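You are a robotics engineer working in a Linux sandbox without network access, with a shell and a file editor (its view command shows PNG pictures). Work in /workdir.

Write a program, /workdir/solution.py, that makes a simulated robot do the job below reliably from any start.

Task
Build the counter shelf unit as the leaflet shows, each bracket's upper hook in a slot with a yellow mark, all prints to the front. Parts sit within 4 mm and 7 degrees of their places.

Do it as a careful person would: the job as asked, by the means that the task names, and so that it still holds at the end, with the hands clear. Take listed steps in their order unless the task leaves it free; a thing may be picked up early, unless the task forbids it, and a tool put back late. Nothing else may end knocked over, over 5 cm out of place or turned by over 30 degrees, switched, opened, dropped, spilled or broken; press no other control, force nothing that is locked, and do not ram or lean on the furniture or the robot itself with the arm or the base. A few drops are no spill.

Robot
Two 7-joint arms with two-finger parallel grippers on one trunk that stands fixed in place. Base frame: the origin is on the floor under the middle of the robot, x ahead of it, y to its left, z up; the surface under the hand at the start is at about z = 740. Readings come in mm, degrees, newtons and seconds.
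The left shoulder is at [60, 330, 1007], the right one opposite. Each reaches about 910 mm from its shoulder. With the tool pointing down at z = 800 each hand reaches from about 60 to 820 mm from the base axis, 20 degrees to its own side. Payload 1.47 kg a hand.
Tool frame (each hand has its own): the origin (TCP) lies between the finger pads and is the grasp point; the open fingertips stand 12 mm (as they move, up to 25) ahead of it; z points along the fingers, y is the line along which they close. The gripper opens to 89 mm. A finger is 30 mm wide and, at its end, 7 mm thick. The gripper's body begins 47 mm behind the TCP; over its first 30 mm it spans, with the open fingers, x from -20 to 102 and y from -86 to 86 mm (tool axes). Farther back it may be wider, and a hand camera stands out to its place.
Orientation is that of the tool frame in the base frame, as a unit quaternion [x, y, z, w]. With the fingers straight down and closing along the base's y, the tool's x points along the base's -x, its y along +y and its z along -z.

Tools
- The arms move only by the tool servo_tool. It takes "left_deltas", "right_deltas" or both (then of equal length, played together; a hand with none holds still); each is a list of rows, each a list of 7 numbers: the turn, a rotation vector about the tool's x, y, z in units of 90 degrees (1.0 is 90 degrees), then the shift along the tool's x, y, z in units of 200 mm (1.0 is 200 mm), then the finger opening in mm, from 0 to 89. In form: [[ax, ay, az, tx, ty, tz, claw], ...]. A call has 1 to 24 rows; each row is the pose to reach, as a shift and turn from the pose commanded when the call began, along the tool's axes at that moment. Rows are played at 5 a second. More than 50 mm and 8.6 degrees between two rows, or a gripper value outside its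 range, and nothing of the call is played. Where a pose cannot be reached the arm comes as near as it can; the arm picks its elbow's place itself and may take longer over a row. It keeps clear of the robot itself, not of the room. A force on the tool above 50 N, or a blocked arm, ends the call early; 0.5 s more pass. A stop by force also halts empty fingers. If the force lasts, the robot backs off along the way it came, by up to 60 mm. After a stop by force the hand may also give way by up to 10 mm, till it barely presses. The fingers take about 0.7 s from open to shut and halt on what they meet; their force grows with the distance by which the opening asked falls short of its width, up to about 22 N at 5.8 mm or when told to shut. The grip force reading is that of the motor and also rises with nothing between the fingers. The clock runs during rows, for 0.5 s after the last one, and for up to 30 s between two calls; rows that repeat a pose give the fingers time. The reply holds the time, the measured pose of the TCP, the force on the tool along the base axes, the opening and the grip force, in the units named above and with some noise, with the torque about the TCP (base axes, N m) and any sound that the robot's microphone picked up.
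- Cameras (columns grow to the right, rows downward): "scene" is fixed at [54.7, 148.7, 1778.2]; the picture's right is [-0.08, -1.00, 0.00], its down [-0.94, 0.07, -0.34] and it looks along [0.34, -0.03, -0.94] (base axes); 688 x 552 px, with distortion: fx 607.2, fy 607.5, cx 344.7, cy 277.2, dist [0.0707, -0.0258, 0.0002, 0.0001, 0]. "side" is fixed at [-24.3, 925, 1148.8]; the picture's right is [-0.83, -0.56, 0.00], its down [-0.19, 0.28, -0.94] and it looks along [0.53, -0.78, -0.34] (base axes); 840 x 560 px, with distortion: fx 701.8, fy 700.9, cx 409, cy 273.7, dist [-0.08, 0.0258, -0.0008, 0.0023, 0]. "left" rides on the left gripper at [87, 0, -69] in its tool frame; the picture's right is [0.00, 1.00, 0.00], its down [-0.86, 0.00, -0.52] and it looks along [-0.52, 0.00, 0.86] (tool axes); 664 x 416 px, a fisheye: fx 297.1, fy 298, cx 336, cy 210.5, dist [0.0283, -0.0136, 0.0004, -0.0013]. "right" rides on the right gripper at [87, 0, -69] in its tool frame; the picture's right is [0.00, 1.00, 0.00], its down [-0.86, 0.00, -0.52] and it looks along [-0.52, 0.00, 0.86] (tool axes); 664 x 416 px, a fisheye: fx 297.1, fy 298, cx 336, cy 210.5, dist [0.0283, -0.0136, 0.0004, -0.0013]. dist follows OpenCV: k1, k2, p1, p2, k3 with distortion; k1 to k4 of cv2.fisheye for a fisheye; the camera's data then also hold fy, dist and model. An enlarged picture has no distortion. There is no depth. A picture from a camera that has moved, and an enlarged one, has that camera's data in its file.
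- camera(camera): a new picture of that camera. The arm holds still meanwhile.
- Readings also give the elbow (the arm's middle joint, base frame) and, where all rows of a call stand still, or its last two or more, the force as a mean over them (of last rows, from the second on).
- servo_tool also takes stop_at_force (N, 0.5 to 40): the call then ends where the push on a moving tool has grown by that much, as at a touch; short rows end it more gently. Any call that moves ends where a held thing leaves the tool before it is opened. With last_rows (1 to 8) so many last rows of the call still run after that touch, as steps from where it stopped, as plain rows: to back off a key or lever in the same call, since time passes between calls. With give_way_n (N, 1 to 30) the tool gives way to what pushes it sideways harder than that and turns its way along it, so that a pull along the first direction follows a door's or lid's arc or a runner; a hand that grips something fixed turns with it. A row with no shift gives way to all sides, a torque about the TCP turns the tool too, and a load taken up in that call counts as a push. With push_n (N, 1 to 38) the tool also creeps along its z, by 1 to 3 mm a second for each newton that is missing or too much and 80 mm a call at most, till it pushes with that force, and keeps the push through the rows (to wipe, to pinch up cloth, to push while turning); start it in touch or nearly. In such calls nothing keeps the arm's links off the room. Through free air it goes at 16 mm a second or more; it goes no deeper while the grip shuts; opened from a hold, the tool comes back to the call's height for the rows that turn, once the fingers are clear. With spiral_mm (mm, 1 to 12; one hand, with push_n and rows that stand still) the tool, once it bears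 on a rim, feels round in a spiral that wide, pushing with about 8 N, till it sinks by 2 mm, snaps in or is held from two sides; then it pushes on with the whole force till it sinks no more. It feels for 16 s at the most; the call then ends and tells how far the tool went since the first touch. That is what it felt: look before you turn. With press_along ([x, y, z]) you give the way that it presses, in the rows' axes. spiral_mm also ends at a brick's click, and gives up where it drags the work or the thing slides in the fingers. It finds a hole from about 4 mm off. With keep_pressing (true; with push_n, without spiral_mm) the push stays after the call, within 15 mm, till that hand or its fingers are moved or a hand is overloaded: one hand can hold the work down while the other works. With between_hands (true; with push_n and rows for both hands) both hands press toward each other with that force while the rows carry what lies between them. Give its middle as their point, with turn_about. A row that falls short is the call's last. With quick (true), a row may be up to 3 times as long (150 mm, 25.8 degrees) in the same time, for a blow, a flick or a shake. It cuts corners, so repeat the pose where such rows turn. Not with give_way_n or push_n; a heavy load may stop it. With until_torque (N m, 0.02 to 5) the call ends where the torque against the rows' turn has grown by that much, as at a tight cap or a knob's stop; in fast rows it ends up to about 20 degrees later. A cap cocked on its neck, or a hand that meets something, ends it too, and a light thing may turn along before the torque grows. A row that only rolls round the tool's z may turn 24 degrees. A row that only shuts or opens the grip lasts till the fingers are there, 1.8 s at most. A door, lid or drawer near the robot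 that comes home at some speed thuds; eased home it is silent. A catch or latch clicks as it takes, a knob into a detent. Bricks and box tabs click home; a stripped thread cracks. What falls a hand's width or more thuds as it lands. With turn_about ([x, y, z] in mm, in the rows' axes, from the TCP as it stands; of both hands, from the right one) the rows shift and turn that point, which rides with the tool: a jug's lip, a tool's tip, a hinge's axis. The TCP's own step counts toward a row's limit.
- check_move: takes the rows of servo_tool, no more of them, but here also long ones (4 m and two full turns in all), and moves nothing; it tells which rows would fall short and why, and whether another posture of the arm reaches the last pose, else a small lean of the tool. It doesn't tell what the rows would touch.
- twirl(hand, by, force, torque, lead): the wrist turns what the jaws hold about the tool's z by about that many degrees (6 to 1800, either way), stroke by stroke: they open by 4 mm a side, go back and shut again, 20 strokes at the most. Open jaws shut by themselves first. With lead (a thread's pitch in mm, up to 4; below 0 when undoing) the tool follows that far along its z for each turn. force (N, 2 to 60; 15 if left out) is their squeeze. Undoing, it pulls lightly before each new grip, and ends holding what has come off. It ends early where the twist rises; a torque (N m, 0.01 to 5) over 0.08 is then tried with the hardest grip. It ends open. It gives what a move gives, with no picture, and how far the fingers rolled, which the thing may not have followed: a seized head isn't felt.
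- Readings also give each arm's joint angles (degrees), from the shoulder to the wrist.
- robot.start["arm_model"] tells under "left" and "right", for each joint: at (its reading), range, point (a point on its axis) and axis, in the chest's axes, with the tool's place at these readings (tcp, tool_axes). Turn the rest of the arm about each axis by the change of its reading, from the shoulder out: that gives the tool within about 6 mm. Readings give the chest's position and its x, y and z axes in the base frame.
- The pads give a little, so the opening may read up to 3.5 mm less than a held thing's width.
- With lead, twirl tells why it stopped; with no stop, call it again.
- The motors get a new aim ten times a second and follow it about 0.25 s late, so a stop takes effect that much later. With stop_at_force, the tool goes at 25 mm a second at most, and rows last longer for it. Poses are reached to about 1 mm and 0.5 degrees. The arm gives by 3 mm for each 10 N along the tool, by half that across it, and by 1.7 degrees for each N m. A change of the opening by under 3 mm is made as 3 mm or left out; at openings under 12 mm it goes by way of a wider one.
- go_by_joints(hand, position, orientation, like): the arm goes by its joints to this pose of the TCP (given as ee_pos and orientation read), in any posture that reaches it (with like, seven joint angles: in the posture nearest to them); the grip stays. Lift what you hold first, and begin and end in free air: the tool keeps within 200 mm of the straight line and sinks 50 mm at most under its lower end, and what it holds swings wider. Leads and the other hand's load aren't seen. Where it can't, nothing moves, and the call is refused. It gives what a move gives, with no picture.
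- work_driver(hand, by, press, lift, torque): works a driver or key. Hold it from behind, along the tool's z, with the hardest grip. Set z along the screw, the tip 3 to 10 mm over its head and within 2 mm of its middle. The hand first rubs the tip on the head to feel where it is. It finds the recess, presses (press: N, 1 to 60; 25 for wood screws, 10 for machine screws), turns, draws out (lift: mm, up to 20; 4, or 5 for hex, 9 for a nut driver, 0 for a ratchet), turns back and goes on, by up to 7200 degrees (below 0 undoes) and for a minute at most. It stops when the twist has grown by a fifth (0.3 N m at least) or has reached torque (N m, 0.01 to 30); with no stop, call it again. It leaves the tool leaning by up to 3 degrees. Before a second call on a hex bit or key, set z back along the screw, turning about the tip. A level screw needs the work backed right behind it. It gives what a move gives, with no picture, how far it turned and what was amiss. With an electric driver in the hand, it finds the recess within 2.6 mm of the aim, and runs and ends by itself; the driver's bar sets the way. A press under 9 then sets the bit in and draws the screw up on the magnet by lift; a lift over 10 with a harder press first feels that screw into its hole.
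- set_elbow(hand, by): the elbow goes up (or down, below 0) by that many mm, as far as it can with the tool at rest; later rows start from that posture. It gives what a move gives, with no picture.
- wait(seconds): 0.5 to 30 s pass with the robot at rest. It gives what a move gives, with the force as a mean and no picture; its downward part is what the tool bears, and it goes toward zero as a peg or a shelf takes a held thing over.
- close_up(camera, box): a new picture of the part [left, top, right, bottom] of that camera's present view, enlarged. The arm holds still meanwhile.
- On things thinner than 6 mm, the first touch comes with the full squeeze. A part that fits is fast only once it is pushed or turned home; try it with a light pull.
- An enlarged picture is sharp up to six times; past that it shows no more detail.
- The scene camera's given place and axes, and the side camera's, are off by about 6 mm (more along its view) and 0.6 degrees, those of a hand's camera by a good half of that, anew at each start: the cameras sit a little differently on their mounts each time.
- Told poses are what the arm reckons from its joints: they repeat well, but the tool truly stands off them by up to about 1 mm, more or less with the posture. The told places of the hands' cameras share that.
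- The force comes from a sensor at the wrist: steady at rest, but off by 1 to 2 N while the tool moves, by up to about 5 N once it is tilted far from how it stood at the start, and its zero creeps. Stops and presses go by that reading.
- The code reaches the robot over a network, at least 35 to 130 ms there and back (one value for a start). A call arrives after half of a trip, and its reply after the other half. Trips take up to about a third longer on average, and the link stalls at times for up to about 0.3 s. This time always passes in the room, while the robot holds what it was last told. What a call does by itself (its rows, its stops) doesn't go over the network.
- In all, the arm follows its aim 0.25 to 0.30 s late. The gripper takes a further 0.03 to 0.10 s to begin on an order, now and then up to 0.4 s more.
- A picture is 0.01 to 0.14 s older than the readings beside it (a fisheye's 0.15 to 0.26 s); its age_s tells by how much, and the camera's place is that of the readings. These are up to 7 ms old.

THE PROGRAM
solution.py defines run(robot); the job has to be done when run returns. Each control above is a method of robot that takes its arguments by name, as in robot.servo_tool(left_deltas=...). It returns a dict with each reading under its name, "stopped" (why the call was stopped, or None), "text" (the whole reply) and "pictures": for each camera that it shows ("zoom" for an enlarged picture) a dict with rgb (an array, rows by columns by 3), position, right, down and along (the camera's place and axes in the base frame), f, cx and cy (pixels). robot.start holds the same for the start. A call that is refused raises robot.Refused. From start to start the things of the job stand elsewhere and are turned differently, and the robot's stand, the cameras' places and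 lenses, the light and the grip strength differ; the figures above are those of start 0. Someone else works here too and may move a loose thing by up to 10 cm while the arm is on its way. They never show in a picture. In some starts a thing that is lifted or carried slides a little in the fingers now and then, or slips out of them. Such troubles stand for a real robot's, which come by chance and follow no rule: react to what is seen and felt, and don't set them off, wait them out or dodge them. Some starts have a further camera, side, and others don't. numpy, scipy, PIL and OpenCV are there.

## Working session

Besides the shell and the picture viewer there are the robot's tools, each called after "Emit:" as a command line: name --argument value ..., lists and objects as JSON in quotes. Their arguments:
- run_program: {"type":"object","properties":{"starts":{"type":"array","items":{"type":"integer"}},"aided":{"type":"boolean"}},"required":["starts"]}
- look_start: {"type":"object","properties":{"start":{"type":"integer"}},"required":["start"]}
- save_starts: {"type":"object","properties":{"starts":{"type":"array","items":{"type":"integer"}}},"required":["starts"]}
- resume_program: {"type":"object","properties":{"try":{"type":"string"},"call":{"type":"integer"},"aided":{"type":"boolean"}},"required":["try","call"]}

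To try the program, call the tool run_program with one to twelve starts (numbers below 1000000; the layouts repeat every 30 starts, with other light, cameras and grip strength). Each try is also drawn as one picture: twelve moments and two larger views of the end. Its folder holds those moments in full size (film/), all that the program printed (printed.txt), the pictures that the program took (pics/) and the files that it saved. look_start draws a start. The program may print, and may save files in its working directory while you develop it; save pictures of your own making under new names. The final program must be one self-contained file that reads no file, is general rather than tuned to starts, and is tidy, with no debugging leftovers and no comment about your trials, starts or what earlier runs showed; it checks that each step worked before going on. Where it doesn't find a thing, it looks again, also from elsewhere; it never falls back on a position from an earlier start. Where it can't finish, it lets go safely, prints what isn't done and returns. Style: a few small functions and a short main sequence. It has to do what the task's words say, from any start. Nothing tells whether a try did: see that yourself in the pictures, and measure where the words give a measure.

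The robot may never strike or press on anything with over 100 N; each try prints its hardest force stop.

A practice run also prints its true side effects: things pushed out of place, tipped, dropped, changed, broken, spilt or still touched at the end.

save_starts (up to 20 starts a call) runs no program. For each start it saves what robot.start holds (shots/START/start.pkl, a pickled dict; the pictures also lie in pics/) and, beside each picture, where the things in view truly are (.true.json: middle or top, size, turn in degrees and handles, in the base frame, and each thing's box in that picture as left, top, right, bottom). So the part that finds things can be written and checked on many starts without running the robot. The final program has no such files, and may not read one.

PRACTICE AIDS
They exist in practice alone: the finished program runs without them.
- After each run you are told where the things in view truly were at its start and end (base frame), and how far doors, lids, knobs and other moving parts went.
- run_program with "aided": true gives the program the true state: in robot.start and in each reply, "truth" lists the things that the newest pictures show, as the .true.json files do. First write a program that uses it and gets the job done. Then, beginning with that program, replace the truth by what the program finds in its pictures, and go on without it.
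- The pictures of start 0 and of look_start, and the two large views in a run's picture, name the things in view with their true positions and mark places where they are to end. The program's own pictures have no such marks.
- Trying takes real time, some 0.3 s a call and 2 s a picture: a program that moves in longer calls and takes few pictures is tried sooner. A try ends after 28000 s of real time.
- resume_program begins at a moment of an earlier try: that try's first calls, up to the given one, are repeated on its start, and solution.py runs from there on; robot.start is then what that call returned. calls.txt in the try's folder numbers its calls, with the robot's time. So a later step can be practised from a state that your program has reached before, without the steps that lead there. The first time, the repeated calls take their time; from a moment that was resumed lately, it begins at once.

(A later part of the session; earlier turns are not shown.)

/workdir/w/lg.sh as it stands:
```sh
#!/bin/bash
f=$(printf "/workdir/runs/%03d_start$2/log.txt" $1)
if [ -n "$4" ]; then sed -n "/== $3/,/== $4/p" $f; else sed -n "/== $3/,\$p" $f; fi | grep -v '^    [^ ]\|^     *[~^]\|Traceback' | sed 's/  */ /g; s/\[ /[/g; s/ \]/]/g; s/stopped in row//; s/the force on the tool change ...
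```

Emit:
run_program --starts '[150,156,163,168,172,173,175,176,177,178,179]'

```text
start 150: the program ran to its end; ended at 3075 s after 1937 calls; force stops 0; side effects: none; picture: runs/033_start150/film.png
truly, at the start (base frame, mm): shelf base middle [544.0, 154.0, 761.0], turned 8.0 degrees; slotted upright middle [651.0, -86.0, 856.0], turned 101.0 degrees; back panel middle [418.0, -147.0, 794.0], turned -90.0 degrees; slotted upright middle [655.0, -214.0, 856.0], turned -4.0 degrees; back panel middle [473.0, -147.0, 794.0], turned -90.0 degrees; shelf bracket middle [303.0, 199.0, 765.0], turned -95.0 degrees; shelf divider middle [318.0, 230.0, 764.0], turned -5.0 degrees; shelf bracket middle [298.0, 137.0, 765.0], turned -95.0 degrees; shelf divider middle [313.0, 168.0, 764.0], turned -5.0 degrees; metal shelf middle [292.0, 381.0, 757.0], turned -94.0 degrees; price fence middle [322.0, -147.0, 761.0], turned -90.0 degrees; shelf bracket middle [293.0, 76.0, 765.0], turned -95.0 degrees; shelf divider middle [308.0, 106.0, 764.0], turned -5.0 degrees; shelf bracket middle [288.0, 14.0, 765.0], turned -95.0 degrees; shelf divider middle [303.0, 44.0, 764.0], turned -5.0 degrees; metal shelf middle [460.0, 406.0, 757.0], turned -91.0 degrees
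truly, at the end (base frame, mm): shelf base middle [544.0, 154.0, 761.0], turned 8.0 degrees; slotted upright middle [642.0, 216.0, 864.0], turned 8.0 degrees; back panel middle [537.0, 200.0, 928.0], turned -172.0 degrees; slotted upright middle [434.0, 186.0, 864.0], turned 8.0 degrees; back panel middle [538.0, 201.0, 831.0], turned 8.0 degrees; shelf bracket middle [441.0, 136.0, 924.0], turned 9.0 degrees; shelf divider middle [580.0, 152.0, 971.0], turned 99.0 degrees; shelf bracket middle [442.0, 137.0, 836.0], turned 8.0 degrees; shelf divider middle [512.0, 141.0, 971.0], turned 99.0 degrees; metal shelf middle [547.0, 143.0, 950.0], turned 9.0 degrees; price fence middle [552.0, 98.0, 778.0], turned 8.0 degrees; shelf bracket middle [649.0, 166.0, 924.0], turned 9.0 degrees; shelf divider middle [581.0, 150.0, 883.0], turned -82.0 degrees; shelf bracket middle [649.0, 167.0, 836.0], turned 8.0 degrees; shelf divider middle [512.0, 140.0, 883.0], turned -82.0 degrees; metal shelf middle [547.0, 143.0, 862.0], turned 8.0 degrees

start 156: the program ran to its end; ended at 1988 s after 1348 calls; force stops 0; side effects: none; picture: runs/033_start156/film.png
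truly, at the start (base frame, mm): shelf base middle [602.0, 164.0, 761.0], turned -94.0 degrees; slotted upright middle [708.0, -74.0, 856.0], turned -98.0 degrees; back panel middle [510.0, -94.0, 794.0], turned -93.0 degrees; slotted upright middle [740.0, 20.0, 856.0], turned -81.0 degrees; back panel middle [565.0, -96.0, 794.0], turned -93.0 degrees; shelf bracket middle [409.0, 268.0, 765.0], turned -87.0 degrees; shelf divider middle [420.0, 300.0, 764.0], turned 3.0 degrees; shelf bracket middle [413.0, 206.0, 765.0], turned -87.0 degrees; shelf divider middle [424.0, 238.0, 764.0], turned 3.0 degrees; metal shelf middle [419.0, 448.0, 757.0], turned -90.0 degrees; price fence middle [414.0, -89.0, 761.0], turned -93.0 degrees; shelf bracket middle [416.0, 144.0, 765.0], turned -87.0 degrees; shelf divider middle [427.0, 176.0, 764.0], turned 3.0 degrees; shelf bracket middle [419.0, 82.0, 765.0], turned -87.0 degrees; shelf divider middle [431.0, 114.0, 764.0], turned 3.0 degrees; metal shelf middle [542.0, 456.0, 757.0], turned -92.0 degrees
truly, at the end (base frame, mm): shelf base middle [602.0, 164.0, 761.0], turned -94.0 degrees; slotted upright middle [642.0, 56.0, 864.0], turned -94.0 degrees; back panel middle [648.0, 160.0, 928.0], turned -94.0 degrees; slotted upright middle [656.0, 265.0, 864.0], turned -94.0 degrees; back panel middle [649.0, 160.0, 831.0], turned -94.0 degrees; shelf bracket middle [591.0, 59.0, 924.0], turned -94.0 degrees; shelf divider middle [591.0, 127.0, 971.0], turned -5.0 degrees; shelf bracket middle [592.0, 60.0, 836.0], turned -94.0 degrees; shelf divider middle [591.0, 128.0, 883.0], turned -5.0 degrees; metal shelf middle [590.0, 163.0, 950.0], turned -95.0 degrees; price fence middle [545.0, 167.0, 778.0], turned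 -94.0 degrees; shelf bracket middle [606.0, 268.0, 924.0], turned -94.0 degrees; shelf divider middle [596.0, 197.0, 971.0], turned 175.0 degrees; shelf bracket middle [607.0, 268.0, 836.0], turned -94.0 degrees; shelf divider middle [597.0, 198.0, 883.0], turned 175.0 degrees; metal shelf middle [591.0, 163.0, 862.0], turned -95.0 degrees

start 163: the program ran to its end; ended at 2267 s after 1454 calls; force stops 0; side effects: none; picture: runs/033_start163/film.png
truly, at the start (base frame, mm): shelf base middle [532.0, 79.0, 761.0], turned 3.0 degrees; slotted upright middle [622.0, -71.0, 856.0], turned 61.0 degrees; back panel middle [424.0, -153.0, 794.0], turned -90.0 degrees; slotted upright middle [242.0, -142.0, 856.0], turned -57.0 degrees; back panel middle [479.0, -154.0, 794.0], turned -90.0 degrees; shelf bracket middle [293.0, 186.0, 765.0], turned -89.0 degrees; shelf divider middle [305.0, 217.0, 764.0], turned 1.0 degrees; shelf bracket middle [294.0, 124.0, 765.0], turned -89.0 degrees; shelf divider middle [307.0, 155.0, 764.0], turned 1.0 degrees; metal shelf middle [304.0, 407.0, 757.0], turned -83.0 degrees; price fence middle [329.0, -153.0, 761.0], turned -90.0 degrees; shelf bracket middle [295.0, 62.0, 765.0], turned -89.0 degrees; shelf divider middle [308.0, 93.0, 764.0], turned 1.0 degrees; shelf bracket middle [297.0, 0.0, 765.0], turned -89.0 degrees; shelf divider middle [309.0, 31.0, 764.0], turned 1.0 degrees; metal shelf middle [430.0, 408.0, 757.0], turned -88.0 degrees
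truly, at the end (base frame, mm): shelf base middle [532.0, 79.0, 761.0], turned 3.0 degrees; slotted upright middle [634.0, 132.0, 864.0], turned 3.0 degrees; back panel middle [530.0, 126.0, 831.0], turned 3.0 degrees; slotted upright middle [424.0, 120.0, 864.0], turned 3.0 degrees; back panel middle [529.0, 125.0, 928.0], turned -177.0 degrees; shelf bracket middle [428.0, 70.0, 924.0], turned 4.0 degrees; shelf divider middle [498.0, 69.0, 883.0], turned 93.0 degrees; shelf bracket middle [427.0, 71.0, 836.0], turned 3.0 degrees; shelf divider middle [568.0, 73.0, 883.0], turned 93.0 degrees; metal shelf middle [532.0, 68.0, 950.0], turned 4.0 degrees; price fence middle [535.0, 27.0, 964.0], turned 4.0 degrees; shelf bracket middle [636.0, 83.0, 836.0], turned 3.0 degrees; shelf divider middle [497.0, 68.0, 971.0], turned 94.0 degrees; shelf bracket middle [638.0, 82.0, 924.0], turned 3.0 degrees; shelf divider middle [566.0, 73.0, 971.0], turned 94.0 degrees; metal shelf middle [534.0, 68.0, 862.0], turned 3.0 degrees

start 168: the program ran to its end; ended at 2509 s after 1605 calls; force stops 0; side effects: none; picture: runs/033_start168/film.png
truly, at the start (base frame, mm): shelf base middle [585.0, 178.0, 761.0], turned -35.0 degrees; slotted upright middle [707.0, -36.0, 856.0], turned -58.0 degrees; back panel middle [468.0, -97.0, 794.0], turned -90.0 degrees; slotted upright middle [658.0, -36.0, 856.0], turned 114.0 degrees; back panel middle [523.0, -97.0, 794.0], turned -90.0 degrees; shelf bracket middle [343.0, 236.0, 765.0], turned -86.0 degrees; shelf divider middle [354.0, 268.0, 764.0], turned 4.0 degrees; shelf bracket middle [347.0, 174.0, 765.0], turned -86.0 degrees; shelf divider middle [358.0, 206.0, 764.0], turned 4.0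 degrees; metal shelf middle [364.0, 439.0, 757.0], turned -88.0 degrees; price fence middle [372.0, -97.0, 761.0], turned -90.0 degrees; shelf bracket middle [351.0, 112.0, 765.0], turned -86.0 degrees; shelf divider middle [362.0, 144.0, 764.0], turned 4.0 degrees; shelf bracket middle [355.0, 50.0, 765.0], turned -86.0 degrees; shelf divider middle [366.0, 83.0, 764.0], turned 4.0 degrees; metal shelf middle [486.0, 439.0, 757.0], turned -86.0 degrees
truly, at the end (base frame, mm): shelf base middle [585.0, 178.0, 761.0], turned -35.0 degrees; slotted upright middle [698.0, 156.0, 864.0], turned -35.0 degrees; back panel middle [612.0, 217.0, 831.0], turned 145.0 degrees; slotted upright middle [526.0, 277.0, 864.0], turned -35.0 degrees; back panel middle [611.0, 215.0, 928.0], turned -35.0 degrees; shelf bracket middle [669.0, 115.0, 924.0], turned -35.0 degrees; shelf divider middle [550.0, 191.0, 971.0], turned 55.0 degrees; shelf bracket middle [499.0, 236.0, 836.0], turned -35.0 degrees; shelf divider middle [609.0, 152.0, 971.0], turned -125.0 degrees; metal shelf middle [578.0, 169.0, 950.0], turned -35.0 degrees; price fence middle [554.0, 135.0, 964.0], turned -35.0 degrees; shelf bracket middle [669.0, 116.0, 836.0], turned -35.0 degrees; shelf divider middle [611.0, 150.0, 883.0], turned -126.0 degrees; shelf bracket middle [497.0, 236.0, 924.0], turned -35.0 degrees; shelf divider middle [554.0, 190.0, 883.0], turned -126.0 degrees; metal shelf middle [580.0, 168.0, 862.0], turned -36.0 degrees

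start 172: the program ran to its end; ended at 2652 s after 1601 calls; force stops 0; side effects: none; picture: runs/033_start172/film.png
truly, at the start (base frame, mm): shelf base middle [544.0, 214.0, 761.0], turned 62.0 degrees; slotted upright middle [659.0, 12.0, 856.0], turned -73.0 degrees; back panel middle [417.0, -47.0, 794.0], turned -90.0 degrees; slotted upright middle [602.0, -58.0, 856.0], turned 133.0 degrees; back panel middle [472.0, -47.0, 794.0], turned -90.0 degrees; shelf bracket middle [294.0, 295.0, 765.0], turned -86.0 degrees; shelf divider middle [305.0, 327.0, 764.0], turned 4.0 degrees; shelf bracket middle [298.0, 233.0, 765.0], turned -86.0 degrees; shelf divider middle [309.0, 266.0, 764.0], turned 4.0 degrees; metal shelf middle [309.0, 486.0, 757.0], turned -82.0 degrees; price fence middle [322.0, -47.0, 761.0], turned -90.0 degrees; shelf bracket middle [302.0, 171.0, 765.0], turned -86.0 degrees; shelf divider middle [313.0, 204.0, 764.0], turned 4.0 degrees; shelf bracket middle [306.0, 110.0, 765.0], turned -86.0 degrees; shelf divider middle [317.0, 142.0, 764.0], turned 4.0 degrees; metal shelf middle [463.0, 508.0, 757.0], turned -89.0 degrees
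truly, at the end (base frame, mm): shelf base middle [544.0, 214.0, 761.0], turned 62.0 degrees; slotted upright middle [551.0, 329.0, 864.0], turned 62.0 degrees; back panel middle [502.0, 237.0, 831.0], turned -118.0 degrees; slotted upright middle [453.0, 143.0, 864.0], turned 62.0 degrees; back panel middle [503.0, 235.0, 928.0], turned -118.0 degrees; shelf bracket middle [595.0, 305.0, 924.0], turned 62.0 degrees; shelf divider middle [535.0, 180.0, 883.0], turned -28.0 degrees; shelf bracket middle [498.0, 120.0, 924.0], turned 62.0 degrees; shelf divider middle [568.0, 242.0, 883.0], turned -28.0 degrees; metal shelf middle [553.0, 209.0, 950.0], turned 62.0 degrees; price fence middle [594.0, 188.0, 778.0], turned 62.0 degrees; shelf bracket middle [497.0, 121.0, 836.0], turned 62.0 degrees; shelf divider middle [534.0, 179.0, 971.0], turned -28.0 degrees; shelf bracket middle [595.0, 307.0, 836.0], turned 62.0 degrees; shelf divider middle [567.0, 242.0, 971.0], turned 152.0 degrees; metal shelf middle [554.0, 210.0, 862.0], turned 62.0 degrees

start 173: the program ran to its end; ended at 2383 s after 1502 calls; force stops 0; side effects: none; picture: runs/033_start173/film.png
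truly, at the start (base frame, mm): shelf base middle [610.0, 66.0, 761.0], turned -76.0 degrees; slotted upright middle [818.0, -182.0, 856.0], turned 105.0 degrees; back panel middle [480.0, -200.0, 794.0], turned -91.0 degrees; slotted upright middle [737.0, -195.0, 856.0], turned 48.0 degrees; back panel middle [535.0, -201.0, 794.0], turned -91.0 degrees; shelf bracket middle [389.0, 135.0, 765.0], turned -101.0 degrees; shelf divider middle [408.0, 163.0, 764.0], turned -11.0 degrees; shelf bracket middle [377.0, 74.0, 765.0], turned -101.0 degrees; shelf divider middle [396.0, 103.0, 764.0], turned -11.0 degrees; metal shelf middle [356.0, 335.0, 757.0], turned -82.0 degrees; price fence middle [385.0, -199.0, 761.0], turned -91.0 degrees; shelf bracket middle [365.0, 13.0, 765.0], turned -101.0 degrees; shelf divider middle [384.0, 42.0, 764.0], turned -11.0 degrees; shelf bracket middle [353.0, -47.0, 765.0], turned -101.0 degrees; shelf divider middle [372.0, -19.0, 764.0], turned -11.0 degrees; metal shelf middle [484.0, 342.0, 757.0], turned -92.0 degrees
truly, at the end (base frame, mm): shelf base middle [610.0, 66.0, 761.0], turned -76.0 degrees; slotted upright middle [682.0, -25.0, 864.0], turned -76.0 degrees; back panel middle [656.0, 76.0, 831.0], turned -76.0 degrees; slotted upright middle [630.0, 179.0, 864.0], turned -76.0 degrees; back panel middle [655.0, 76.0, 928.0], turned -76.0 degrees; shelf bracket middle [582.0, 167.0, 836.0], turned -76.0 degrees; shelf divider middle [611.0, 28.0, 971.0], turned 14.0 degrees; shelf bracket middle [634.0, -36.0, 836.0], turned -76.0 degrees; shelf divider middle [594.0, 98.0, 971.0], turned -166.0 degrees; metal shelf middle [600.0, 63.0, 862.0], turned -76.0 degrees; price fence middle [560.0, 54.0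, 876.0], turned -76.0 degrees; shelf bracket middle [633.0, -37.0, 924.0], turned -76.0 degrees; shelf divider middle [612.0, 30.0, 883.0], turned -166.0 degrees; shelf bracket middle [582.0, 166.0, 924.0], turned -76.0 degrees; shelf divider middle [594.0, 98.0, 883.0], turned -166.0 degrees; metal shelf middle [599.0, 62.0, 950.0], turned -76.0 degrees

start 175: the program ran to its end; ended at 3070 s after 1858 calls; force stops 0; side effects: none; picture: runs/033_start175/film.png
truly, at the start (base frame, mm): shelf base middle [589.0, 150.0, 761.0], turned -179.0 degrees; slotted upright middle [593.0, 13.0, 856.0], turned -143.0 degrees; back panel middle [481.0, -143.0, 794.0], turned -92.0 degrees; slotted upright middle [740.0, -150.0, 856.0], turned 110.0 degrees; back panel middle [536.0, -145.0, 794.0], turned -92.0 degrees; shelf bracket middle [344.0, 215.0, 765.0], turned -83.0 degrees; shelf divider middle [354.0, 248.0, 764.0], turned 7.0 degrees; shelf bracket middle [351.0, 153.0, 765.0], turned -83.0 degrees; shelf divider middle [361.0, 186.0, 764.0], turned 7.0 degrees; metal shelf middle [379.0, 400.0, 757.0], turned -90.0 degrees; price fence middle [386.0, -139.0, 761.0], turned -92.0 degrees; shelf bracket middle [359.0, 92.0, 765.0], turned -83.0 degrees; shelf divider middle [368.0, 125.0, 764.0], turned 7.0 degrees; shelf bracket middle [366.0, 30.0, 765.0], turned -83.0 degrees; shelf divider middle [375.0, 63.0, 764.0], turned 7.0 degrees; metal shelf middle [507.0, 404.0, 757.0], turned -95.0 degrees
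truly, at the end (base frame, mm): shelf base middle [589.0, 150.0, 761.0], turned -179.0 degrees; slotted upright middle [695.0, 104.0, 864.0], turned -179.0 degrees; back panel middle [590.0, 104.0, 928.0], turned 1.0 degrees; slotted upright middle [485.0, 102.0, 864.0], turned -179.0 degrees; back panel middle [591.0, 102.0, 831.0], turned 1.0 degrees; shelf bracket middle [484.0, 152.0, 924.0], turned -179.0 degrees; shelf divider middle [625.0, 157.0, 883.0], turned 91.0 degrees; shelf bracket middle [695.0, 154.0, 924.0], turned -180.0 degrees; shelf divider middle [625.0, 158.0, 971.0], turned 91.0 degrees; metal shelf middle [590.0, 161.0, 950.0], turned -179.0 degrees; price fence middle [589.0, 207.0, 778.0], turned -179.0 degrees; shelf bracket middle [485.0, 151.0, 836.0], turned -179.0 degrees; shelf divider middle [555.0, 157.0, 971.0], turned -89.0 degrees; shelf bracket middle [694.0, 153.0, 836.0], turned -179.0 degrees; shelf divider middle [554.0, 156.0, 883.0], turned 91.0 degrees; metal shelf middle [589.0, 160.0, 862.0], turned -179.0 degrees

start 176: the program ran to its end; ended at 2261 s after 1436 calls; force stops 0; side effects: none; picture: runs/033_start176/film.png
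truly, at the start (base frame, mm): shelf base middle [537.0, 109.0, 761.0], turned 20.0 degrees; slotted upright middle [267.0, -142.0, 856.0], turned -75.0 degrees; back panel middle [480.0, -182.0, 794.0], turned -91.0 degrees; slotted upright middle [644.0, -205.0, 856.0], turned 111.0 degrees; back panel middle [535.0, -183.0, 794.0], turned -91.0 degrees; shelf bracket middle [291.0, 152.0, 765.0], turned -91.0 degrees; shelf divider middle [305.0, 183.0, 764.0], turned -1.0 degrees; shelf bracket middle [289.0, 90.0, 765.0], turned -91.0 degrees; shelf divider middle [303.0, 121.0, 764.0], turned -1.0 degrees; metal shelf middle [307.0, 340.0, 757.0], turned -78.0 degrees; price fence middle [385.0, -180.0, 761.0], turned -91.0 degrees; shelf bracket middle [288.0, 28.0, 765.0], turned -91.0 degrees; shelf divider middle [302.0, 59.0, 764.0], turned -1.0 degrees; shelf bracket middle [286.0, -34.0, 765.0], turned -91.0 degrees; shelf divider middle [300.0, -3.0, 764.0], turned -1.0 degrees; metal shelf middle [444.0, 359.0, 757.0], turned -91.0 degrees
truly, at the end (base frame, mm): shelf base middle [537.0, 109.0, 761.0], turned 20.0 degrees; slotted upright middle [422.0, 118.0, 864.0], turned 20.0 degrees; back panel middle [522.0, 154.0, 831.0], turned 20.0 degrees; slotted upright middle [620.0, 189.0, 864.0], turned 20.0 degrees; back panel middle [522.0, 153.0, 928.0], turned 20.0 degrees; shelf bracket middle [440.0, 71.0, 924.0], turned 20.0 degrees; shelf divider middle [508.0, 90.0, 883.0], turned -70.0 degrees; shelf bracket middle [439.0, 72.0, 836.0], turned 20.0 degrees; shelf divider middle [572.0, 113.0, 971.0], turned 110.0 degrees; metal shelf middle [540.0, 98.0, 950.0], turned 20.0 degrees; price fence middle [556.0, 56.0, 778.0], turned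 20.0 degrees; shelf bracket middle [637.0, 142.0, 924.0], turned 20.0 degrees; shelf divider middle [506.0, 89.0, 971.0], turned 110.0 degrees; shelf bracket middle [637.0, 143.0, 836.0], turned 20.0 degrees; shelf divider middle [573.0, 114.0, 883.0], turned -70.0 degrees; metal shelf middle [541.0, 99.0, 862.0], turned 20.0 degrees

start 177: the program ran to its end; ended at 2833 s after 1712 calls; force stops 0; side effects: none; picture: runs/033_start177/film.png
truly, at the start (base frame, mm): shelf base middle [504.0, 218.0, 761.0], turned -90.0 degrees; slotted upright middle [648.0, 70.0, 856.0], turned 77.0 degrees; back panel middle [400.0, -48.0, 794.0], turned -86.0 degrees; slotted upright middle [602.0, 26.0, 856.0], turned 0.0 degrees; back panel middle [455.0, -44.0, 794.0], turned -86.0 degrees; shelf bracket middle [313.0, 287.0, 765.0], turned -89.0 degrees; shelf divider middle [326.0, 319.0, 764.0], turned 1.0 degrees; shelf bracket middle [315.0, 225.0, 765.0], turned -89.0 degrees; shelf divider middle [327.0, 257.0, 764.0], turned 1.0 degrees; metal shelf middle [329.0, 468.0, 757.0], turned -90.0 degrees; price fence middle [305.0, -55.0, 761.0], turned -86.0 degrees; shelf bracket middle [316.0, 163.0, 765.0], turned -89.0 degrees; shelf divider middle [328.0, 195.0, 764.0], turned 1.0 degrees; shelf bracket middle [317.0, 101.0, 765.0], turned -89.0 degrees; shelf divider middle [330.0, 133.0, 764.0], turned 1.0 degrees; metal shelf middle [462.0, 496.0, 757.0], turned -98.0 degrees
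truly, at the end (base frame, mm): shelf base middle [504.0, 218.0, 761.0], turned -90.0 degrees; slotted upright middle [551.0, 113.0, 864.0], turned -90.0 degrees; back panel middle [551.0, 217.0, 831.0], turned -90.0 degrees; slotted upright middle [551.0, 323.0, 864.0], turned -90.0 degrees; back panel middle [550.0, 218.0, 928.0], turned 91.0 degrees; shelf bracket middle [500.0, 323.0, 924.0], turned -90.0 degrees; shelf divider middle [326.0, 318.0, 764.0], turned 1.0 degrees; shelf bracket middle [500.0, 113.0, 924.0], turned -90.0 degrees; shelf divider middle [327.0, 256.0, 764.0], turned 1.0 degrees; metal shelf middle [493.0, 218.0, 950.0], turned -90.0 degrees; price fence middle [447.0, 218.0, 778.0], turned -90.0 degrees; shelf bracket middle [501.0, 113.0, 836.0], turned -90.0 degrees; shelf divider middle [496.0, 183.0, 883.0], turned -180.0 degrees; shelf bracket middle [501.0, 323.0, 836.0], turned -90.0 degrees; shelf divider middle [496.0, 254.0, 883.0], turned -180.0 degrees; metal shelf middle [493.0, 218.0, 862.0], turned -90.0 degrees

start 178: the program ran to its end; ended at 631 s after 374 calls; force stops 0; side effects: none; picture: runs/033_start178/film.png
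truly, at the start (base frame, mm): shelf base middle [710.0, 114.0, 761.0], turned -83.0 degrees; slotted upright middle [827.0, 130.0, 856.0], turned -97.0 degrees; back panel middle [617.0, -147.0, 794.0], turned -90.0 degrees; slotted upright middle [854.0, -179.0, 856.0], turned -32.0 degrees; back panel middle [672.0, -147.0, 794.0], turned -90.0 degrees; shelf bracket middle [501.0, 212.0, 765.0], turned -88.0 degrees; shelf divider middle [513.0, 244.0, 764.0], turned 2.0 degrees; shelf bracket middle [503.0, 150.0, 765.0], turned -88.0 degrees; shelf divider middle [515.0, 182.0, 764.0], turned 2.0 degrees; metal shelf middle [507.0, 406.0, 757.0], turned -89.0 degrees; price fence middle [522.0, -147.0, 761.0], turned -90.0 degrees; shelf bracket middle [506.0, 88.0, 765.0], turned -88.0 degrees; shelf divider middle [518.0, 120.0, 764.0], turned 2.0 degrees; shelf bracket middle [508.0, 26.0, 765.0], turned -88.0 degrees; shelf divider middle [520.0, 58.0, 764.0], turned 2.0 degrees; metal shelf middle [668.0, 397.0, 757.0], turned -94.0 degrees
truly, at the end (base frame, mm): shelf base middle [671.0, 132.0, 761.0], turned -85.0 degrees; slotted upright middle [728.0, 32.0, 864.0], turned -85.0 degrees; back panel middle [617.0, -147.0, 794.0], turned -90.0 degrees; slotted upright middle [709.0, 241.0, 864.0], turned -85.0 degrees; back panel middle [672.0, -147.0, 794.0], turned -90.0 degrees; shelf bracket middle [501.0, 212.0, 765.0], turned -88.0 degrees; shelf divider middle [513.0, 244.0, 764.0], turned 2.0 degrees; shelf bracket middle [503.0, 150.0, 765.0], turned -88.0 degrees; shelf divider middle [515.0, 182.0, 764.0], turned 2.0 degrees; metal shelf middle [507.0, 406.0, 757.0], turned -89.0 degrees; price fence middle [522.0, -147.0, 761.0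], turned -90.0 degrees; shelf bracket middle [506.0, 88.0, 765.0], turned -88.0 degrees; shelf divider middle [518.0, 120.0, 764.0], turned 2.0 degrees; shelf bracket middle [508.0, 26.0, 765.0], turned -88.0 degrees; shelf divider middle [520.0, 58.0, 764.0], turned 2.0 degrees; metal shelf middle [668.0, 397.0, 757.0], turned -94.0 degrees

start 179: the program ran to its end; ended at 2263 s after 1443 calls; force stops 0; side effects: none; picture: runs/033_start179/film.png
truly, at the start (base frame, mm): shelf base middle [493.0, 102.0, 761.0], turned -87.0 degrees; slotted upright middle [590.0, -232.0, 856.0], turned 33.0 degrees; back panel middle [403.0, -156.0, 794.0], turned -89.0 degrees; slotted upright middle [623.0, -17.0, 856.0], turned 107.0 degrees; back panel middle [458.0, -155.0, 794.0], turned -89.0 degrees; shelf bracket middle [307.0, 188.0, 765.0], turned -94.0 degrees; shelf divider middle [322.0, 219.0, 764.0], turned -4.0 degrees; shelf bracket middle [303.0, 126.0, 765.0], turned -94.0 degrees; shelf divider middle [318.0, 157.0, 764.0], turned -4.0 degrees; metal shelf middle [315.0, 381.0, 757.0], turned -101.0 degrees; price fence middle [308.0, -158.0, 761.0], turned -89.0 degrees; shelf bracket middle [299.0, 64.0, 765.0], turned -94.0 degrees; shelf divider middle [314.0, 95.0, 764.0], turned -4.0 degrees; shelf bracket middle [295.0, 2.0, 765.0], turned -94.0 degrees; shelf divider middle [310.0, 33.0, 764.0], turned -4.0 degrees; metal shelf middle [467.0, 386.0, 757.0], turned -96.0 degrees
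truly, at the end (base frame, mm): shelf base middle [493.0, 102.0, 761.0], turned -87.0 degrees; slotted upright middle [545.0, 0.0, 864.0], turned -87.0 degrees; back panel middle [539.0, 104.0, 928.0], turned -87.0 degrees; slotted upright middle [535.0, 209.0, 864.0], turned -87.0 degrees; back panel middle [540.0, 104.0, 831.0], turned -87.0 degrees; shelf bracket middle [495.0, -2.0, 924.0], turned -87.0 degrees; shelf divider middle [484.0, 137.0, 883.0], turned 3.0 degrees; shelf bracket middle [486.0, 207.0, 836.0], turned -87.0 degrees; shelf divider middle [488.0, 66.0, 883.0], turned -177.0 degrees; metal shelf middle [481.0, 102.0, 950.0], turned -87.0 degrees; price fence middle [440.0, 100.0, 964.0], turned -87.0 degrees; shelf bracket middle [496.0, -2.0, 836.0], turned -87.0 degrees; shelf divider middle [485.0, 68.0, 971.0], turned 3.0 degrees; shelf bracket middle [485.0, 208.0, 924.0], turned -87.0 degrees; shelf divider middle [482.0, 137.0, 971.0], turned -178.0 degrees; metal shelf middle [483.0, 102.0, 862.0], turned -87.0 degrees
```

```bash
cd /workdir; grep -n "^[a-zA-Z ,]*: \|^calls\|Error\|is built\|Not done" runs/033_*/log.txt | sed 's#runs/033_start##; s#/log.txt##' | cut -c1-220
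```

```text
150:256:lower shelf: the shelf slipped from the fingers
150:370:upper right bracket: the bracket slipped from the fingers
150:411:upper shelf: the upright is not where it was
150:414:upper shelf: the upright is not where it was
150:417:upper shelf: the upright is not where it was
150:486:header: no header is within reach
150:490:header: no header is within reach
150:495:header: no header is within reach
150:500:header: no header is within reach
150:505:header: no header is within reach
150:510:header: no header is within reach
150:515:header: no header is within reach
150:520:header: no header is within reach
150:521:Not done, as the header could not be set. Still to be set: 1 x header.
150:523:calls 1937 sim 3075.0 real 3128 cpu 421
156:380:header: no free path
156:396:The shelf unit is built.
156:397:calls 1348 sim 1987.5 real 2061 cpu 184
163:177:lower shelf: the shelf is not where it was
163:425:The shelf unit is built.
163:426:calls 1454 sim 2267.4 real 2332 cpu 271
168:273:upper left bracket: the bracket slipped from the fingers
168:331:upper shelf: the shelf slipped from the fingers
168:348:upper shelf: the shelf is not where it was
168:439:header: the fingers did not get round the header
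168:488:The shelf unit is built.
168:489:calls 1605 sim 2508.6 real 2642 cpu 296
172:147:lower right bracket: the bracket slipped from the fingers
172:302:upper right bracket: the bracket slipped from the fingers
172:318:upper right bracket: the bracket is not where it was
172:326:upper right bracket: the bracket is not between the fingers
172:466:The shelf unit is built.
172:467:calls 1601 sim 2651.7 real 2741 cpu 325
173:333:upper shelf: the shelf slipped from the fingers
173:454:The shelf unit is built.
173:455:calls 1502 sim 2382.5 real 2517 cpu 243
175:119:lower left bracket: the bracket slipped from the fingers
175:272:upper left bracket: the bracket slipped from the fingers
175:406:header: the header is not where it was
175:421:header: the header is not where it was
175:439:header: the header is not where it was
175:447:header: the header is not where it was
175:455:header: the header is not where it was
175:463:header: the header is not where it was
175:471:header: the header is not where it was
175:479:header: the header is not where it was
175:480:Not done, as the header could not be set. Still to be set: 1 x header.
175:482:calls 1858 sim 3070.1 real 3132 cpu 534
176:90:upper panel: the panel has slid too far in the fingers
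176:169:lower shelf: the shelf is not where it was
176:405:The shelf unit is built.
176:406:calls 1436 sim 2260.8 real 2336 cpu 243
177:53:bottom fence: the fence slipped from the fingers
177:70:bottom fence: the fingers did not get round the fence
177:76:bottom fence: the fingers did not get round the fence
177:81:bottom fence: the fingers did not get round the fence
177:87:bottom fence: the fence is not between the fingers
177:320:upper right bracket: the bracket slipped from the fingers
177:420:upper fence: the fingers did not get round the fence
177:425:upper fence: the fingers did not get round the fence
177:426:upper fence: no fence is within reach
177:440:upper fence: no fence is within reach
177:444:upper fence: no fence is within reach
177:448:upper fence: no fence is within reach
177:452:upper fence: no fence is within reach
177:456:upper fence: no fence is within reach
177:457:Not done, as the upper fence could not be set. Still to be set: 1 x fence, 2 x divider, 1 x header.
177:458:calls 1712 sim 2832.7 real 2916 cpu 439
178:73:lower panel: the place of the lower panel is out of reach
178:74:lower panel: the place of the lower panel is out of reach
178:75:lower panel: the place of the lower panel is out of reach
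178:76:lower panel: the place of the lower panel is out of reach
178:77:lower panel: the place of the lower panel is out of reach
178:78:lower panel: the place of the lower panel is out of reach
178:79:lower panel: the place of the lower panel is out of reach
178:80:lower panel: the place of the lower panel is out of reach
178:81:Not done, as the lower panel could not be set. Still to be set: 2 x shelf, 2 x panel, 2 x fence, 4 x divider, 4 x bracket, 1 x header.
178:82:calls 374 sim 630.9 real 814 cpu 120
179:452:The shelf unit is built.
179:453:calls 1443 sim 2263.3 real 2371 cpu 189
```

```bash
cd /workdir && cat w/lg.sh; sed -n '250,275p;365,385p;404,425p;480,521p' runs/033_start150/log.txt | cut -c1-900
```

```text
#!/bin/bash
f=$(printf "/workdir/runs/%03d_start$2/log.txt" $1)
if [ -n "$4" ]; then sed -n "/== $3/,/== $4/p" $f; else sed -n "/== $3/,\$p" $f; fi | grep -v '^    [^ ]\|^     *[~^]\|Traceback' | sed 's/  */ /g; s/\[ /[/g; s/ \]/]/g; s/stopped in row//; s/the force on the tool changed by as much as was.*/F/; s/File "solution.py", line//' | cut -c1-200
  fit  shelf 0.71 [ 0.01 -0.06  0.02 -0.08 -0.03  0.01] v [111, 112]
 plan left 32.7 [   0.    -15.     31.    127.28 -127.28   -0.  ] 89 0.0
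  fit  shelf 0.68 [ 0.76 -0.59 -0.82 -0.06  0.06  0.18] v [113, 114]
  fit  shelf 0.67 [-0.08 -0.38  0.27  0.11 -0.02 -0.05] v [115]
  gripped 80.0 [-0.9 -0.2  4.1] [ 0.1  -0.    0.67 -0.    0.15 -0.  ]
   [738] stop: stopped in row 1 (left hand): the held thing left the tool; the commanded pose i
lower shelf: the shelf slipped from the fingers
   stray shelf 0.73 0.52 [460. 405. 762.] [463. 406. 756.]
   stray shelf 0.68 0.60 [459. 405. 764.] [457. 401. 763.]
   stray shelf 0.66 0.57 [460. 409. 769.] [458. 401. 763.]
   stray shelf 0.64 0.60 [459. 411. 750.] [457. 401. 763.]
   stray shelf 0.61 0.48 [461. 416. 775.] [457. 415. 779.]
   stray shelf 0.61 0.53 [458. 405. 766.] [463. 406. 757.]
   stray shelf 0.61 0.55 [460. 397. 773.] [458. 401. 763.]
   stray shelf 0.60 0.59 [458. 396. 755.] [457. 401. 763.]
  fit seated shelf 0.28 [ 4.63  4.8  -1.61 -0.96 -0.04  0.44] v [123, 124, 119, 121, 125]
[('pla', 0.58, 415, -147, 749), ('sma', 0.51, 310, 121, 752), ('hol', 0.59, 548, 390, 749), ('she', 0.48, 292, 382, 757), ('fen', 0.57, 281, -148, 761), ('fen', 0.56, 364, -144, 761), ('div', 0.53, 317, 231, 764), ('div', 0.49, 310, 106, 764), ('div', 0.5, 303, 45, 764), ('div', 0.48, 313, 169, 764), ('bra', 0.52, 304, 198, 765), ('bra', 0.49, 295, 76, 765), ('hea', 0.59, 639, 381, 747), ('she', 0.6, 457, 401, 763), ('bas', 0.46, 545, 153, 761), ('upr', 0.54, 433, 186, 864), ('upr', 0.54, 642, 216, 864), ('fen', 0.55, 553, 98, 777), ('pan', 0.6, 538, 201, 831), ('pan', 0.6, 538, 203, 928), ('bra', 0.5, 442, 137, 837), ('bra', 0.51, 649, 167, 836), ('lea', 0.45, 782, 103, 873)] {}
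  inspect shelf [(0.63, 0.0), (0.44, 0.0)]
  fit  shelf 0.64 [ 0.   -0.01  0.   -0.03 -0.   -0.  ] v [126, 127, 128]
 plan left 32.7 [   0.    -15.     31.    127.28 -127.28   -0.  ] 89 0.0
  fit  shelf 0.66 [ 0.4  -0.01 -0.84 -0.    0.15  0.09] v [129, 130]
  fit  shelf 0.66 [ 0.14 -0.48  0.25  0.19  0.   -0.03] v [131]
  gripped 80.0 [-1.   0.5  0.9] [-0.21  0.    0.66  0.   -0.12 -0.  ]
  fit  upright 0.73 [-0.1  -0.16 -0.02  0.08 -0.05  0.12] v [132, 133]
  fit  upright 0.67 [ 0.25 -0.09  0.08  0.11  0.17  0.14] v [134, 135]
   short right [ 1.  3.  4. -1.  0. -0.] [-6.2, -44.8, 77.2, 146.8, -21.4, 25.4, 127.0]
 plan left 30.6 [ -43.57   -0.      7.7    -0.   -170.     -0.  ] 16 0.0
  fit  bracket 0.74 [-0.51 -0.42 -0.23  0.1  -0.16  0.09] v [187, 188]
  fit  bracket 0.71 [-0.11 -0.1  -0.02  0.09 -0.04 -0.03] v [189]
  gripped 2.7 [0.3 0.1 0.3] [ 0.12 -0.   -0.11  0.    0.18  0.  ]
   [1150] stop: stopped in row 11 (left hand): the held thing left the tool; the commanded pose 
upper right bracket: the bracket slipped from the fingers
   stray bracket 0.47 0.50 [293.  75. 767.] [296.  74. 765.]
   stray bracket 0.47 0.51 [297.  74. 783.] [295.  75. 764.]
   stray bracket 0.46 0.51 [293.  75. 784.] [295.  75. 763.]
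   stray bracket 0.44 0.51 [293.  75. 770.] [295.  75. 763.]
   stray bracket 0.43 0.51 [288.  75. 767.] [295.  75. 763.]
   stray bracket 0.42 0.50 [288.  76. 784.] [295.  74. 765.]
   stray bracket 0.42 0.51 [297.  74. 787.] [295.  75. 763.]
   stray bracket 0.41 0.50 [278.  76. 769.] [290.  76. 776.]
  fit seated bracket 0.29 [-0.28  2.61 -1.5   1.3   0.48 -0.83] v [197, 192, 196, 195, 191]
[('pla', 0.58, 415, -147, 749), ('sma', 0.51, 310, 121, 752), ('hol', 0.59, 548, 390, 749), ('she', 0.48, 292, 382, 757), ('fen', 0.57, 281, -148, 761), ('div', 0.53, 317, 231, 764), ('div', 0.48, 313, 169, 764), ('hea', 0.59, 639, 381, 747), ('bra', 0.51, 295, 75, 764), ('bas', 0.46, 546, 148, 760), ('upr', 0.54, 435, 179, 864), ('upr', 0.54, 643, 210, 864), ('fen', 0.55, 554, 92, 777), ('pan', 0.6, 539, 196, 830), ('pan', 0.6, 539, 197, 928), ('bra', 0.5, 443, 131, 836), ('bra', 0.51, 650, 161, 836), ('she', 0.6, 547, 137, 861), ('fen', 0.56, 554, 96, 875), ('div', 0.5, 513, 134, 882), ('div', 0.49, 581, 144, 882), ('bra', 0.52, 441, 130, 924), ('lea', 0.45, 782, 103, 873)] {}
 plan left 30.7 [ -45.78   -0.      6.7    -0.   -175.     -0.  ] 16 0.0
  inspect bracket [(0.46, 0.0), (0.32, 0.0)]
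  fit  bracket 0.48 [-0.03 -0.06  0.08  0.39 -0.22  0.04] v [200, 201]
 plan left 30.7 [ -45.78   -0.      6.7    -0.   -175.     -0.  ] 16 0.0
  fit  bracket 0.55 [-0.3   1.17  0.27  1.04 -0.05  1.4 ] v [202, 203]
  inspect shelf [(0.6, 0.0), (0.44, 0.0)]
  fit  shelf 0.60 [-0.01 -0.01  0.04 -0.03 -0.01  0.  ] v [212, 213]
 plan left 30.6 [ -0.     2.6   33.37 122.05 122.05 -10.68] 89 0.0
  fit  shelf 0.63 [ 0.12  0.28 -0.78  0.   -0.15  0.11] v [214, 215]
  fit  shelf 0.56 [-0.12  0.09 -0.08 -0.02  0.02 -0.02] v [216]
  gripped 80.0 [0.1 0.3 1.3] [-0.37  0.    0.33 -0.    0.39 -0.  ]
  fit  upright 0.38 [ 0.12  0.96 -0.13 -0.34  0.02  0.9 ] v [217, 218]
upper shelf: the upright is not where it was
[('pla', 0.58, 415, -147, 749), ('sma', 0.51, 310, 121, 752), ('hol', 0.59, 548, 390, 749), ('fen', 0.57, 281, -148, 761), ('div', 0.53, 317, 231, 764), ('div', 0.48, 313, 169, 764), ('hea', 0.59, 639, 381, 747), ('bas', 0.46, 546, 148, 760), ('upr', 0.0, 435, 179, 864), ('upr', 0.54, 642, 215, 864), ('fen', 0.55, 554, 92, 777), ('pan', 0.6, 539, 196, 830), ('pan', 0.6, 539, 197, 928), ('bra', 0.5, 443, 131, 836), ('bra', 0.51, 650, 161, 836), ('she', 0.6, 547, 137, 861), ('fen', 0.56, 554, 96, 875), ('div', 0.5, 513, 134, 882), ('div', 0.49, 581, 144, 882), ('bra', 0.52, 441, 130, 924), ('bra', 0.51, 650, 165, 924), ('lea', 0.45, 782, 103, 873)] {}
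  fit  upright 0.37 [-0.3   0.35 -0.32 -0.34  0.1   1.27] v [225, 226]
upper shelf: the upright is not where it was
[('pla', 0.58, 415, -147, 749), ('sma', 0.51, 310, 121, 752), ('hol', 0.59, 548, 390, 749), ('fen', 0.57, 281, -148, 761), ('div', 0.53, 317, 231, 764), ('div', 0.48, 313, 169, 764), ('hea', 0.59, 639, 381, 747), ('bas', 0.46, 546, 148, 760), ('upr', 0.0, 435, 179, 864), ('upr', 0.54, 642, 215, 864), ('fen', 0.55, 554, 92, 777), ('pan', 0.6, 539, 196, 830), ('pan', 0.6, 539, 197, 928), ('bra', 0.5, 443, 131, 836), ('bra', 0.51, 650, 161, 836), ('she', 0.6, 547, 137, 861), ('fen', 0.56, 554, 96, 875), ('div', 0.5, 513, 134, 882), ('div', 0.49, 581, 144, 882), ('bra', 0.52, 441, 130, 924), ('bra', 0.51, 650, 165, 924), ('lea', 0.45, 782, 103, 873)] {}
  fit  upright 0.34 [ 0.17 -0.42 -0.24  0.07  0.04  0.07] v [233, 234]
upper shelf: the upright is not where it was
[('pla', 0.58, 415, -147, 749), ('sma', 0.51, 310, 121, 752), ('hol', 0.59, 548, 390, 749), ('fen', 0.57, 281, -148, 761), ('div', 0.53, 317, 231, 764), ('div', 0.48, 313, 169, 764), ('hea', 0.59, 639, 381, 747), ('bas', 0.46, 545, 152, 759), ('upr', 0.0, 433, 183, 863), ('upr', 0.54, 640, 219, 863), ('fen', 0.55, 553, 97, 775), ('pan', 0.6, 537, 200, 829), ('pan', 0.6, 537, 200, 927), ('bra', 0.5, 442, 135, 835), ('bra', 0.51, 649, 165, 835), ('she', 0.6, 546, 141, 860), ('fen', 0.56, 553, 100, 874), ('div', 0.5, 512, 137, 880), ('div', 0.49, 580, 148, 881), ('bra', 0.52, 440, 132, 922), ('bra', 0.51, 648, 169, 923), ('lea', 0.45, 782, 103, 873)] {}
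  fit  upright 0.68 [-0.01  1.21 -0.07 -0.7   0.16  0.1 ] v [241, 242]
  fit  upright 0.67 [-0.29 -3.52 -0.16 -0.28  0.33 -0.23] v [243, 244]
  fit ref upright 0.57 [ 0.9   0.14  0.66  0.02  0.02 -0.  ] v [245]
  fit ref upright 0.00 [0. 0. 0. 0. 0. 0.] v [245]
  fit held shelf 0.61 [  0.01   4.68 -13.93  11.98   0.01  -0.02] v [245]
   at [ 0.85 -0.3  15.3 ]
  fit ref upright 0.55 [1.09 0.37 0.37 0.02 0.02 0.  ] v [246]
   [1597] stop: stopped in row 13 (left hand): the force on the tool changed by as much as was a
  felt [ 0.  0. -4.  0.] at [-0.1  -0.    2.41] [-0.4 -0.1  1.1]
  fit ref shelf 0.63 [ 2.11  2.19 -1.36 -0.01  0.   -0.  ] v [279]
  fit held divider 0.69 [ 0.34  0.   -1.15 -0.    0.1   0.  ] v [279]
  fit seated divider 0.67 [ 0.77  0.1   0.12 -2.69 -1.17 -0.01] v [280, 281]
== header call 1610 t 2459.8 cpu 262
header: no header is within reach
[('pla', 0.58, 415, -147, 749), ('sma', 0.51, 310, 121, 752), ('hol', 0.59, 548, 390, 749), ('hea', 0.59, 639, 381, 747), ('bas', 0.46, 546, 147, 760), ('upr', 0.0, 434, 181, 863), ('upr', 0.54, 642, 211, 864), ('fen', 0.55, 554, 92, 776), ('pan', 0.6, 538, 195, 830), ('pan', 0.6, 538, 195, 928), ('bra', 0.5, 442, 130, 835), ('bra', 0.51, 649, 160, 836), ('she', 0.6, 547, 136, 861), ('fen', 0.56, 553, 95, 875), ('div', 0.5, 512, 133, 881), ('div', 0.49, 580, 143, 882), ('bra', 0.52, 441, 128, 923), ('bra', 0.51, 649, 165, 924), ('she', 0.48, 547, 138, 950), ('fen', 0.57, 553, 97, 965), ('div', 0.48, 513, 136, 971), ('div', 0.53, 580, 146, 971), ('lea', 0.45, 782, 103, 873)] {}
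  inspect header [(0.52, 0.3), (0.52, 0.0), (0.28, 0.0), (0.28, 0.3)]
  fit  header 0.52 [-0.  0.  0. -0. -0. -0.] v [292, 293, 294]
header: no header is within reach
  unwind left [109.0, 5.1, -152.9, 87.4, 2.2, 91.6, -3.7] [ 15.  -7. -52.  87.  -6.  92.   2.]
[('pla', 0.58, 415, -147, 749), ('sma', 0.51, 310, 121, 752), ('hol', 0.59, 548, 390, 749), ('hea', 0.59, 640, 381, 747), ('bas', 0.46, 546, 147, 760), ('upr', 0.0, 434, 181, 863), ('upr', 0.54, 642, 211, 864), ('fen', 0.55, 554, 92, 776), ('pan', 0.6, 538, 195, 830), ('pan', 0.6, 538, 195, 928), ('bra', 0.5, 442, 130, 835), ('bra', 0.51, 649, 160, 836), ('she', 0.6, 547, 136, 861), ('fen', 0.56, 553, 95, 875), ('div', 0.5, 512, 133, 881), ('div', 0.49, 580, 143, 882), ('bra', 0.52, 441, 128, 923), ('bra', 0.51, 649, 165, 924), ('she', 0.48, 547, 138, 950), ('fen', 0.57, 553, 97, 965), ('div', 0.48, 513, 136, 971), ('div', 0.53, 580, 146, 971), ('lea', 0.45, 782, 103, 873)] {}
  inspect header [(0.48, 0.3), (0.48, 0.0), (0.27, 0.0), (0.26, 0.3)]
  fit  header 0.48 [ 0.   -0.01  0.01 -0.01  0.    0.  ] v [305, 306, 307]
header: no header is within reach
  unwind left [104.4, 5.5, -149.5, 88.2, 3.3, 90.9, -5.2] [ 15.  -7. -52.  87.  -6.  92.   2.]
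[('pla', 0.58, 415, -147, 749), ('sma', 0.51, 310, 121, 752), ('hol', 0.59, 548, 390, 749), ('hea', 0.59, 640, 381, 747), ('bas', 0.46, 546, 147, 760), ('upr', 0.0, 434, 181, 863), ('upr', 0.54, 642, 211, 864), ('fen', 0.55, 554, 92, 776), ('pan', 0.6, 538, 195, 830), ('pan', 0.6, 538, 195, 928), ('bra', 0.5, 442, 130, 835), ('bra', 0.51, 649, 160, 836), ('she', 0.6, 547, 136, 861), ('fen', 0.56, 553, 95, 875), ('div', 0.5, 512, 133, 881), ('div', 0.49, 580, 143, 882), ('bra', 0.52, 441, 128, 923), ('bra', 0.51, 649, 165, 924), ('she', 0.48, 547, 138, 950), ('fen', 0.57, 553, 97, 965), ('div', 0.48, 513, 136, 971), ('div', 0.53, 580, 146, 971), ('lea', 0.45, 782, 103, 873)] {}
  inspect header [(0.53, 0.3), (0.53, 0.0), (0.28, 0.0), (0.28, 0.3)]
  fit  header 0.53 [-0.  0. -0.  0. -0. -0.] v [318, 319, 320]
header: no header is within reach
  unwind left [106.3, 4.8, -151.0, 87.0, 2.8, 92.0, -4.7] [ 15.  -7. -52.  87.  -6.  92.   2.]
[('pla', 0.58, 415, -147, 749), ('sma', 0.51, 310, 121, 752), ('hol', 0.59, 548, 390, 749), ('hea', 0.59, 640, 381, 747), ('bas', 0.46, 545, 152, 760), ('upr', 0.0, 433, 186, 863), ('upr', 0.54, 641, 215, 864), ('fen', 0.55, 553, 96, 776), ('pan', 0.6, 538, 199, 830), ('pan', 0.6, 537, 200, 928), ('bra', 0.5, 441, 135, 835), ('bra', 0.51, 649, 164, 836), ('she', 0.6, 546, 141, 861), ('fen', 0.56, 552, 99, 875), ('div', 0.5, 511, 137, 881), ('div', 0.49, 580, 147, 882), ('bra', 0.52, 440, 133, 923), ('bra', 0.51, 648, 168, 924), ('she', 0.48, 546, 142, 950), ('fen', 0.57, 552, 101, 965), ('div', 0.48, 512, 140, 972), ('div', 0.53, 579, 150, 971), ('lea', 0.45, 782, 103, 873)] {}
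  inspect header [(0.53, 0.3), (0.53, 0.0), (0.27, 0.0), (0.28, 0.3)]
  fit  header 0.53 [-0. -0. -0.  0.  0. -0.] v [331, 332, 333]
header: no header is within reach
  unwind left [104.2, 4.7, -148.6, 86.9, 2.7, 91.9, -4.9] [ 15.  -7. -52.  87.  -6.  92.   2.]
[('pla', 0.58, 415, -147, 749), ('sma', 0.51, 310, 121, 752), ('hol', 0.59, 548, 390, 749), ('hea', 0.59, 640, 382, 747), ('bas', 0.46, 545, 155, 760), ('upr', 0.0, 433, 187, 863), ('upr', 0.54, 640, 219, 864), ('fen', 0.55, 553, 99, 776), ('pan', 0.6, 537, 202, 830), ('pan', 0.6, 537, 202, 928), ('bra', 0.5, 441, 137, 835), ('bra', 0.51, 648, 168, 836), ('she', 0.6, 546, 143, 861), ('fen', 0.56, 553, 102, 874), ('div', 0.5, 511, 140, 881), ('div', 0.49, 579, 150, 882), ('bra', 0.52, 440, 134, 923), ('bra', 0.51, 648, 172, 924), ('she', 0.48, 546, 144, 950), ('fen', 0.57, 552, 104, 964), ('div', 0.48, 512, 142, 971), ('div', 0.53, 579, 153, 971), ('lea', 0.45, 782, 103, 873)] {}
  inspect header [(0.52, 0.3), (0.52, 0.0), (0.27, 0.0), (0.27, 0.3)]
  fit  header 0.52 [ 0.01  0.    0.   -0.   -0.    0.  ] v [344, 345, 346]
header: no header is within reach
  unwind left [105.3, 4.9, -150.0, 87.3, 3.1, 91.4, -4.9] [ 15.  -7. -52.  87.  -6.  92.   2.]
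[('pla', 0.58, 415, -147, 749), ('sma', 0.51, 310, 121, 752), ('hol', 0.59, 548, 390, 749), ('hea', 0.59, 640, 382, 747), ('bas', 0.46, 545, 155, 760), ('upr', 0.0, 433, 187, 863), ('upr', 0.54, 640, 219, 864), ('fen', 0.55, 553, 99, 776), ('pan', 0.6, 537, 202, 830), ('pan', 0.6, 537, 202, 928), ('bra', 0.5, 441, 137, 835), ('bra', 0.51, 648, 168, 836), ('she', 0.6, 546, 143, 861), ('fen', 0.56, 553, 102, 874), ('div', 0.5, 511, 140, 881), ('div', 0.49, 579, 150, 882), ('bra', 0.52, 440, 134, 923), ('bra', 0.51, 648, 172, 924), ('she', 0.48, 546, 144, 950), ('fen', 0.57, 552, 104, 964), ('div', 0.48, 512, 142, 971), ('div', 0.53, 579, 153, 971), ('lea', 0.45, 782, 103, 873)] {}
  inspect header [(0.51, 0.3), (0.51, 0.0), (0.28, 0.0), (0.28, 0.3)]
  fit  header 0.51 [-0.01 -0.01 -0.   -0.01  0.   -0.01] v [357, 358, 359]
header: no header is within reach
  unwind left [105.4, 5.3, -150.0, 87.5, 3.0, 91.5, -4.8] [ 15.  -7. -52.  87.  -6.  92.   2.]
[('pla', 0.58, 415, -147, 749), ('sma', 0.51, 310, 121, 752), ('hol', 0.59, 548, 390, 749), ('hea', 0.59, 640, 381, 747), ('bas', 0.46, 545, 155, 760), ('upr', 0.0, 433, 187, 863), ('upr', 0.54, 640, 219, 864), ('fen', 0.55, 553, 99, 776), ('pan', 0.6, 537, 202, 830), ('pan', 0.6, 537, 202, 928), ('bra', 0.5, 441, 137, 835), ('bra', 0.51, 648, 168, 836), ('she', 0.6, 546, 143, 861), ('fen', 0.56, 553, 102, 874), ('div', 0.5, 511, 140, 881), ('div', 0.49, 579, 150, 882), ('bra', 0.52, 440, 134, 923), ('bra', 0.51, 648, 172, 924), ('she', 0.48, 546, 144, 950), ('fen', 0.57, 552, 104, 964), ('div', 0.48, 512, 142, 971), ('div', 0.53, 579, 153, 971), ('lea', 0.45, 782, 103, 873)] {}
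  inspect header [(0.53, 0.3), (0.54, 0.0), (0.27, 0.0), (0.27, 0.3)]
  fit  header 0.54 [ 0.  0.  0. -0. -0.  0.] v [370, 371, 372]
header: no header is within reach
Not done, as the header could not be set. Still to be set: 1 x header.
```

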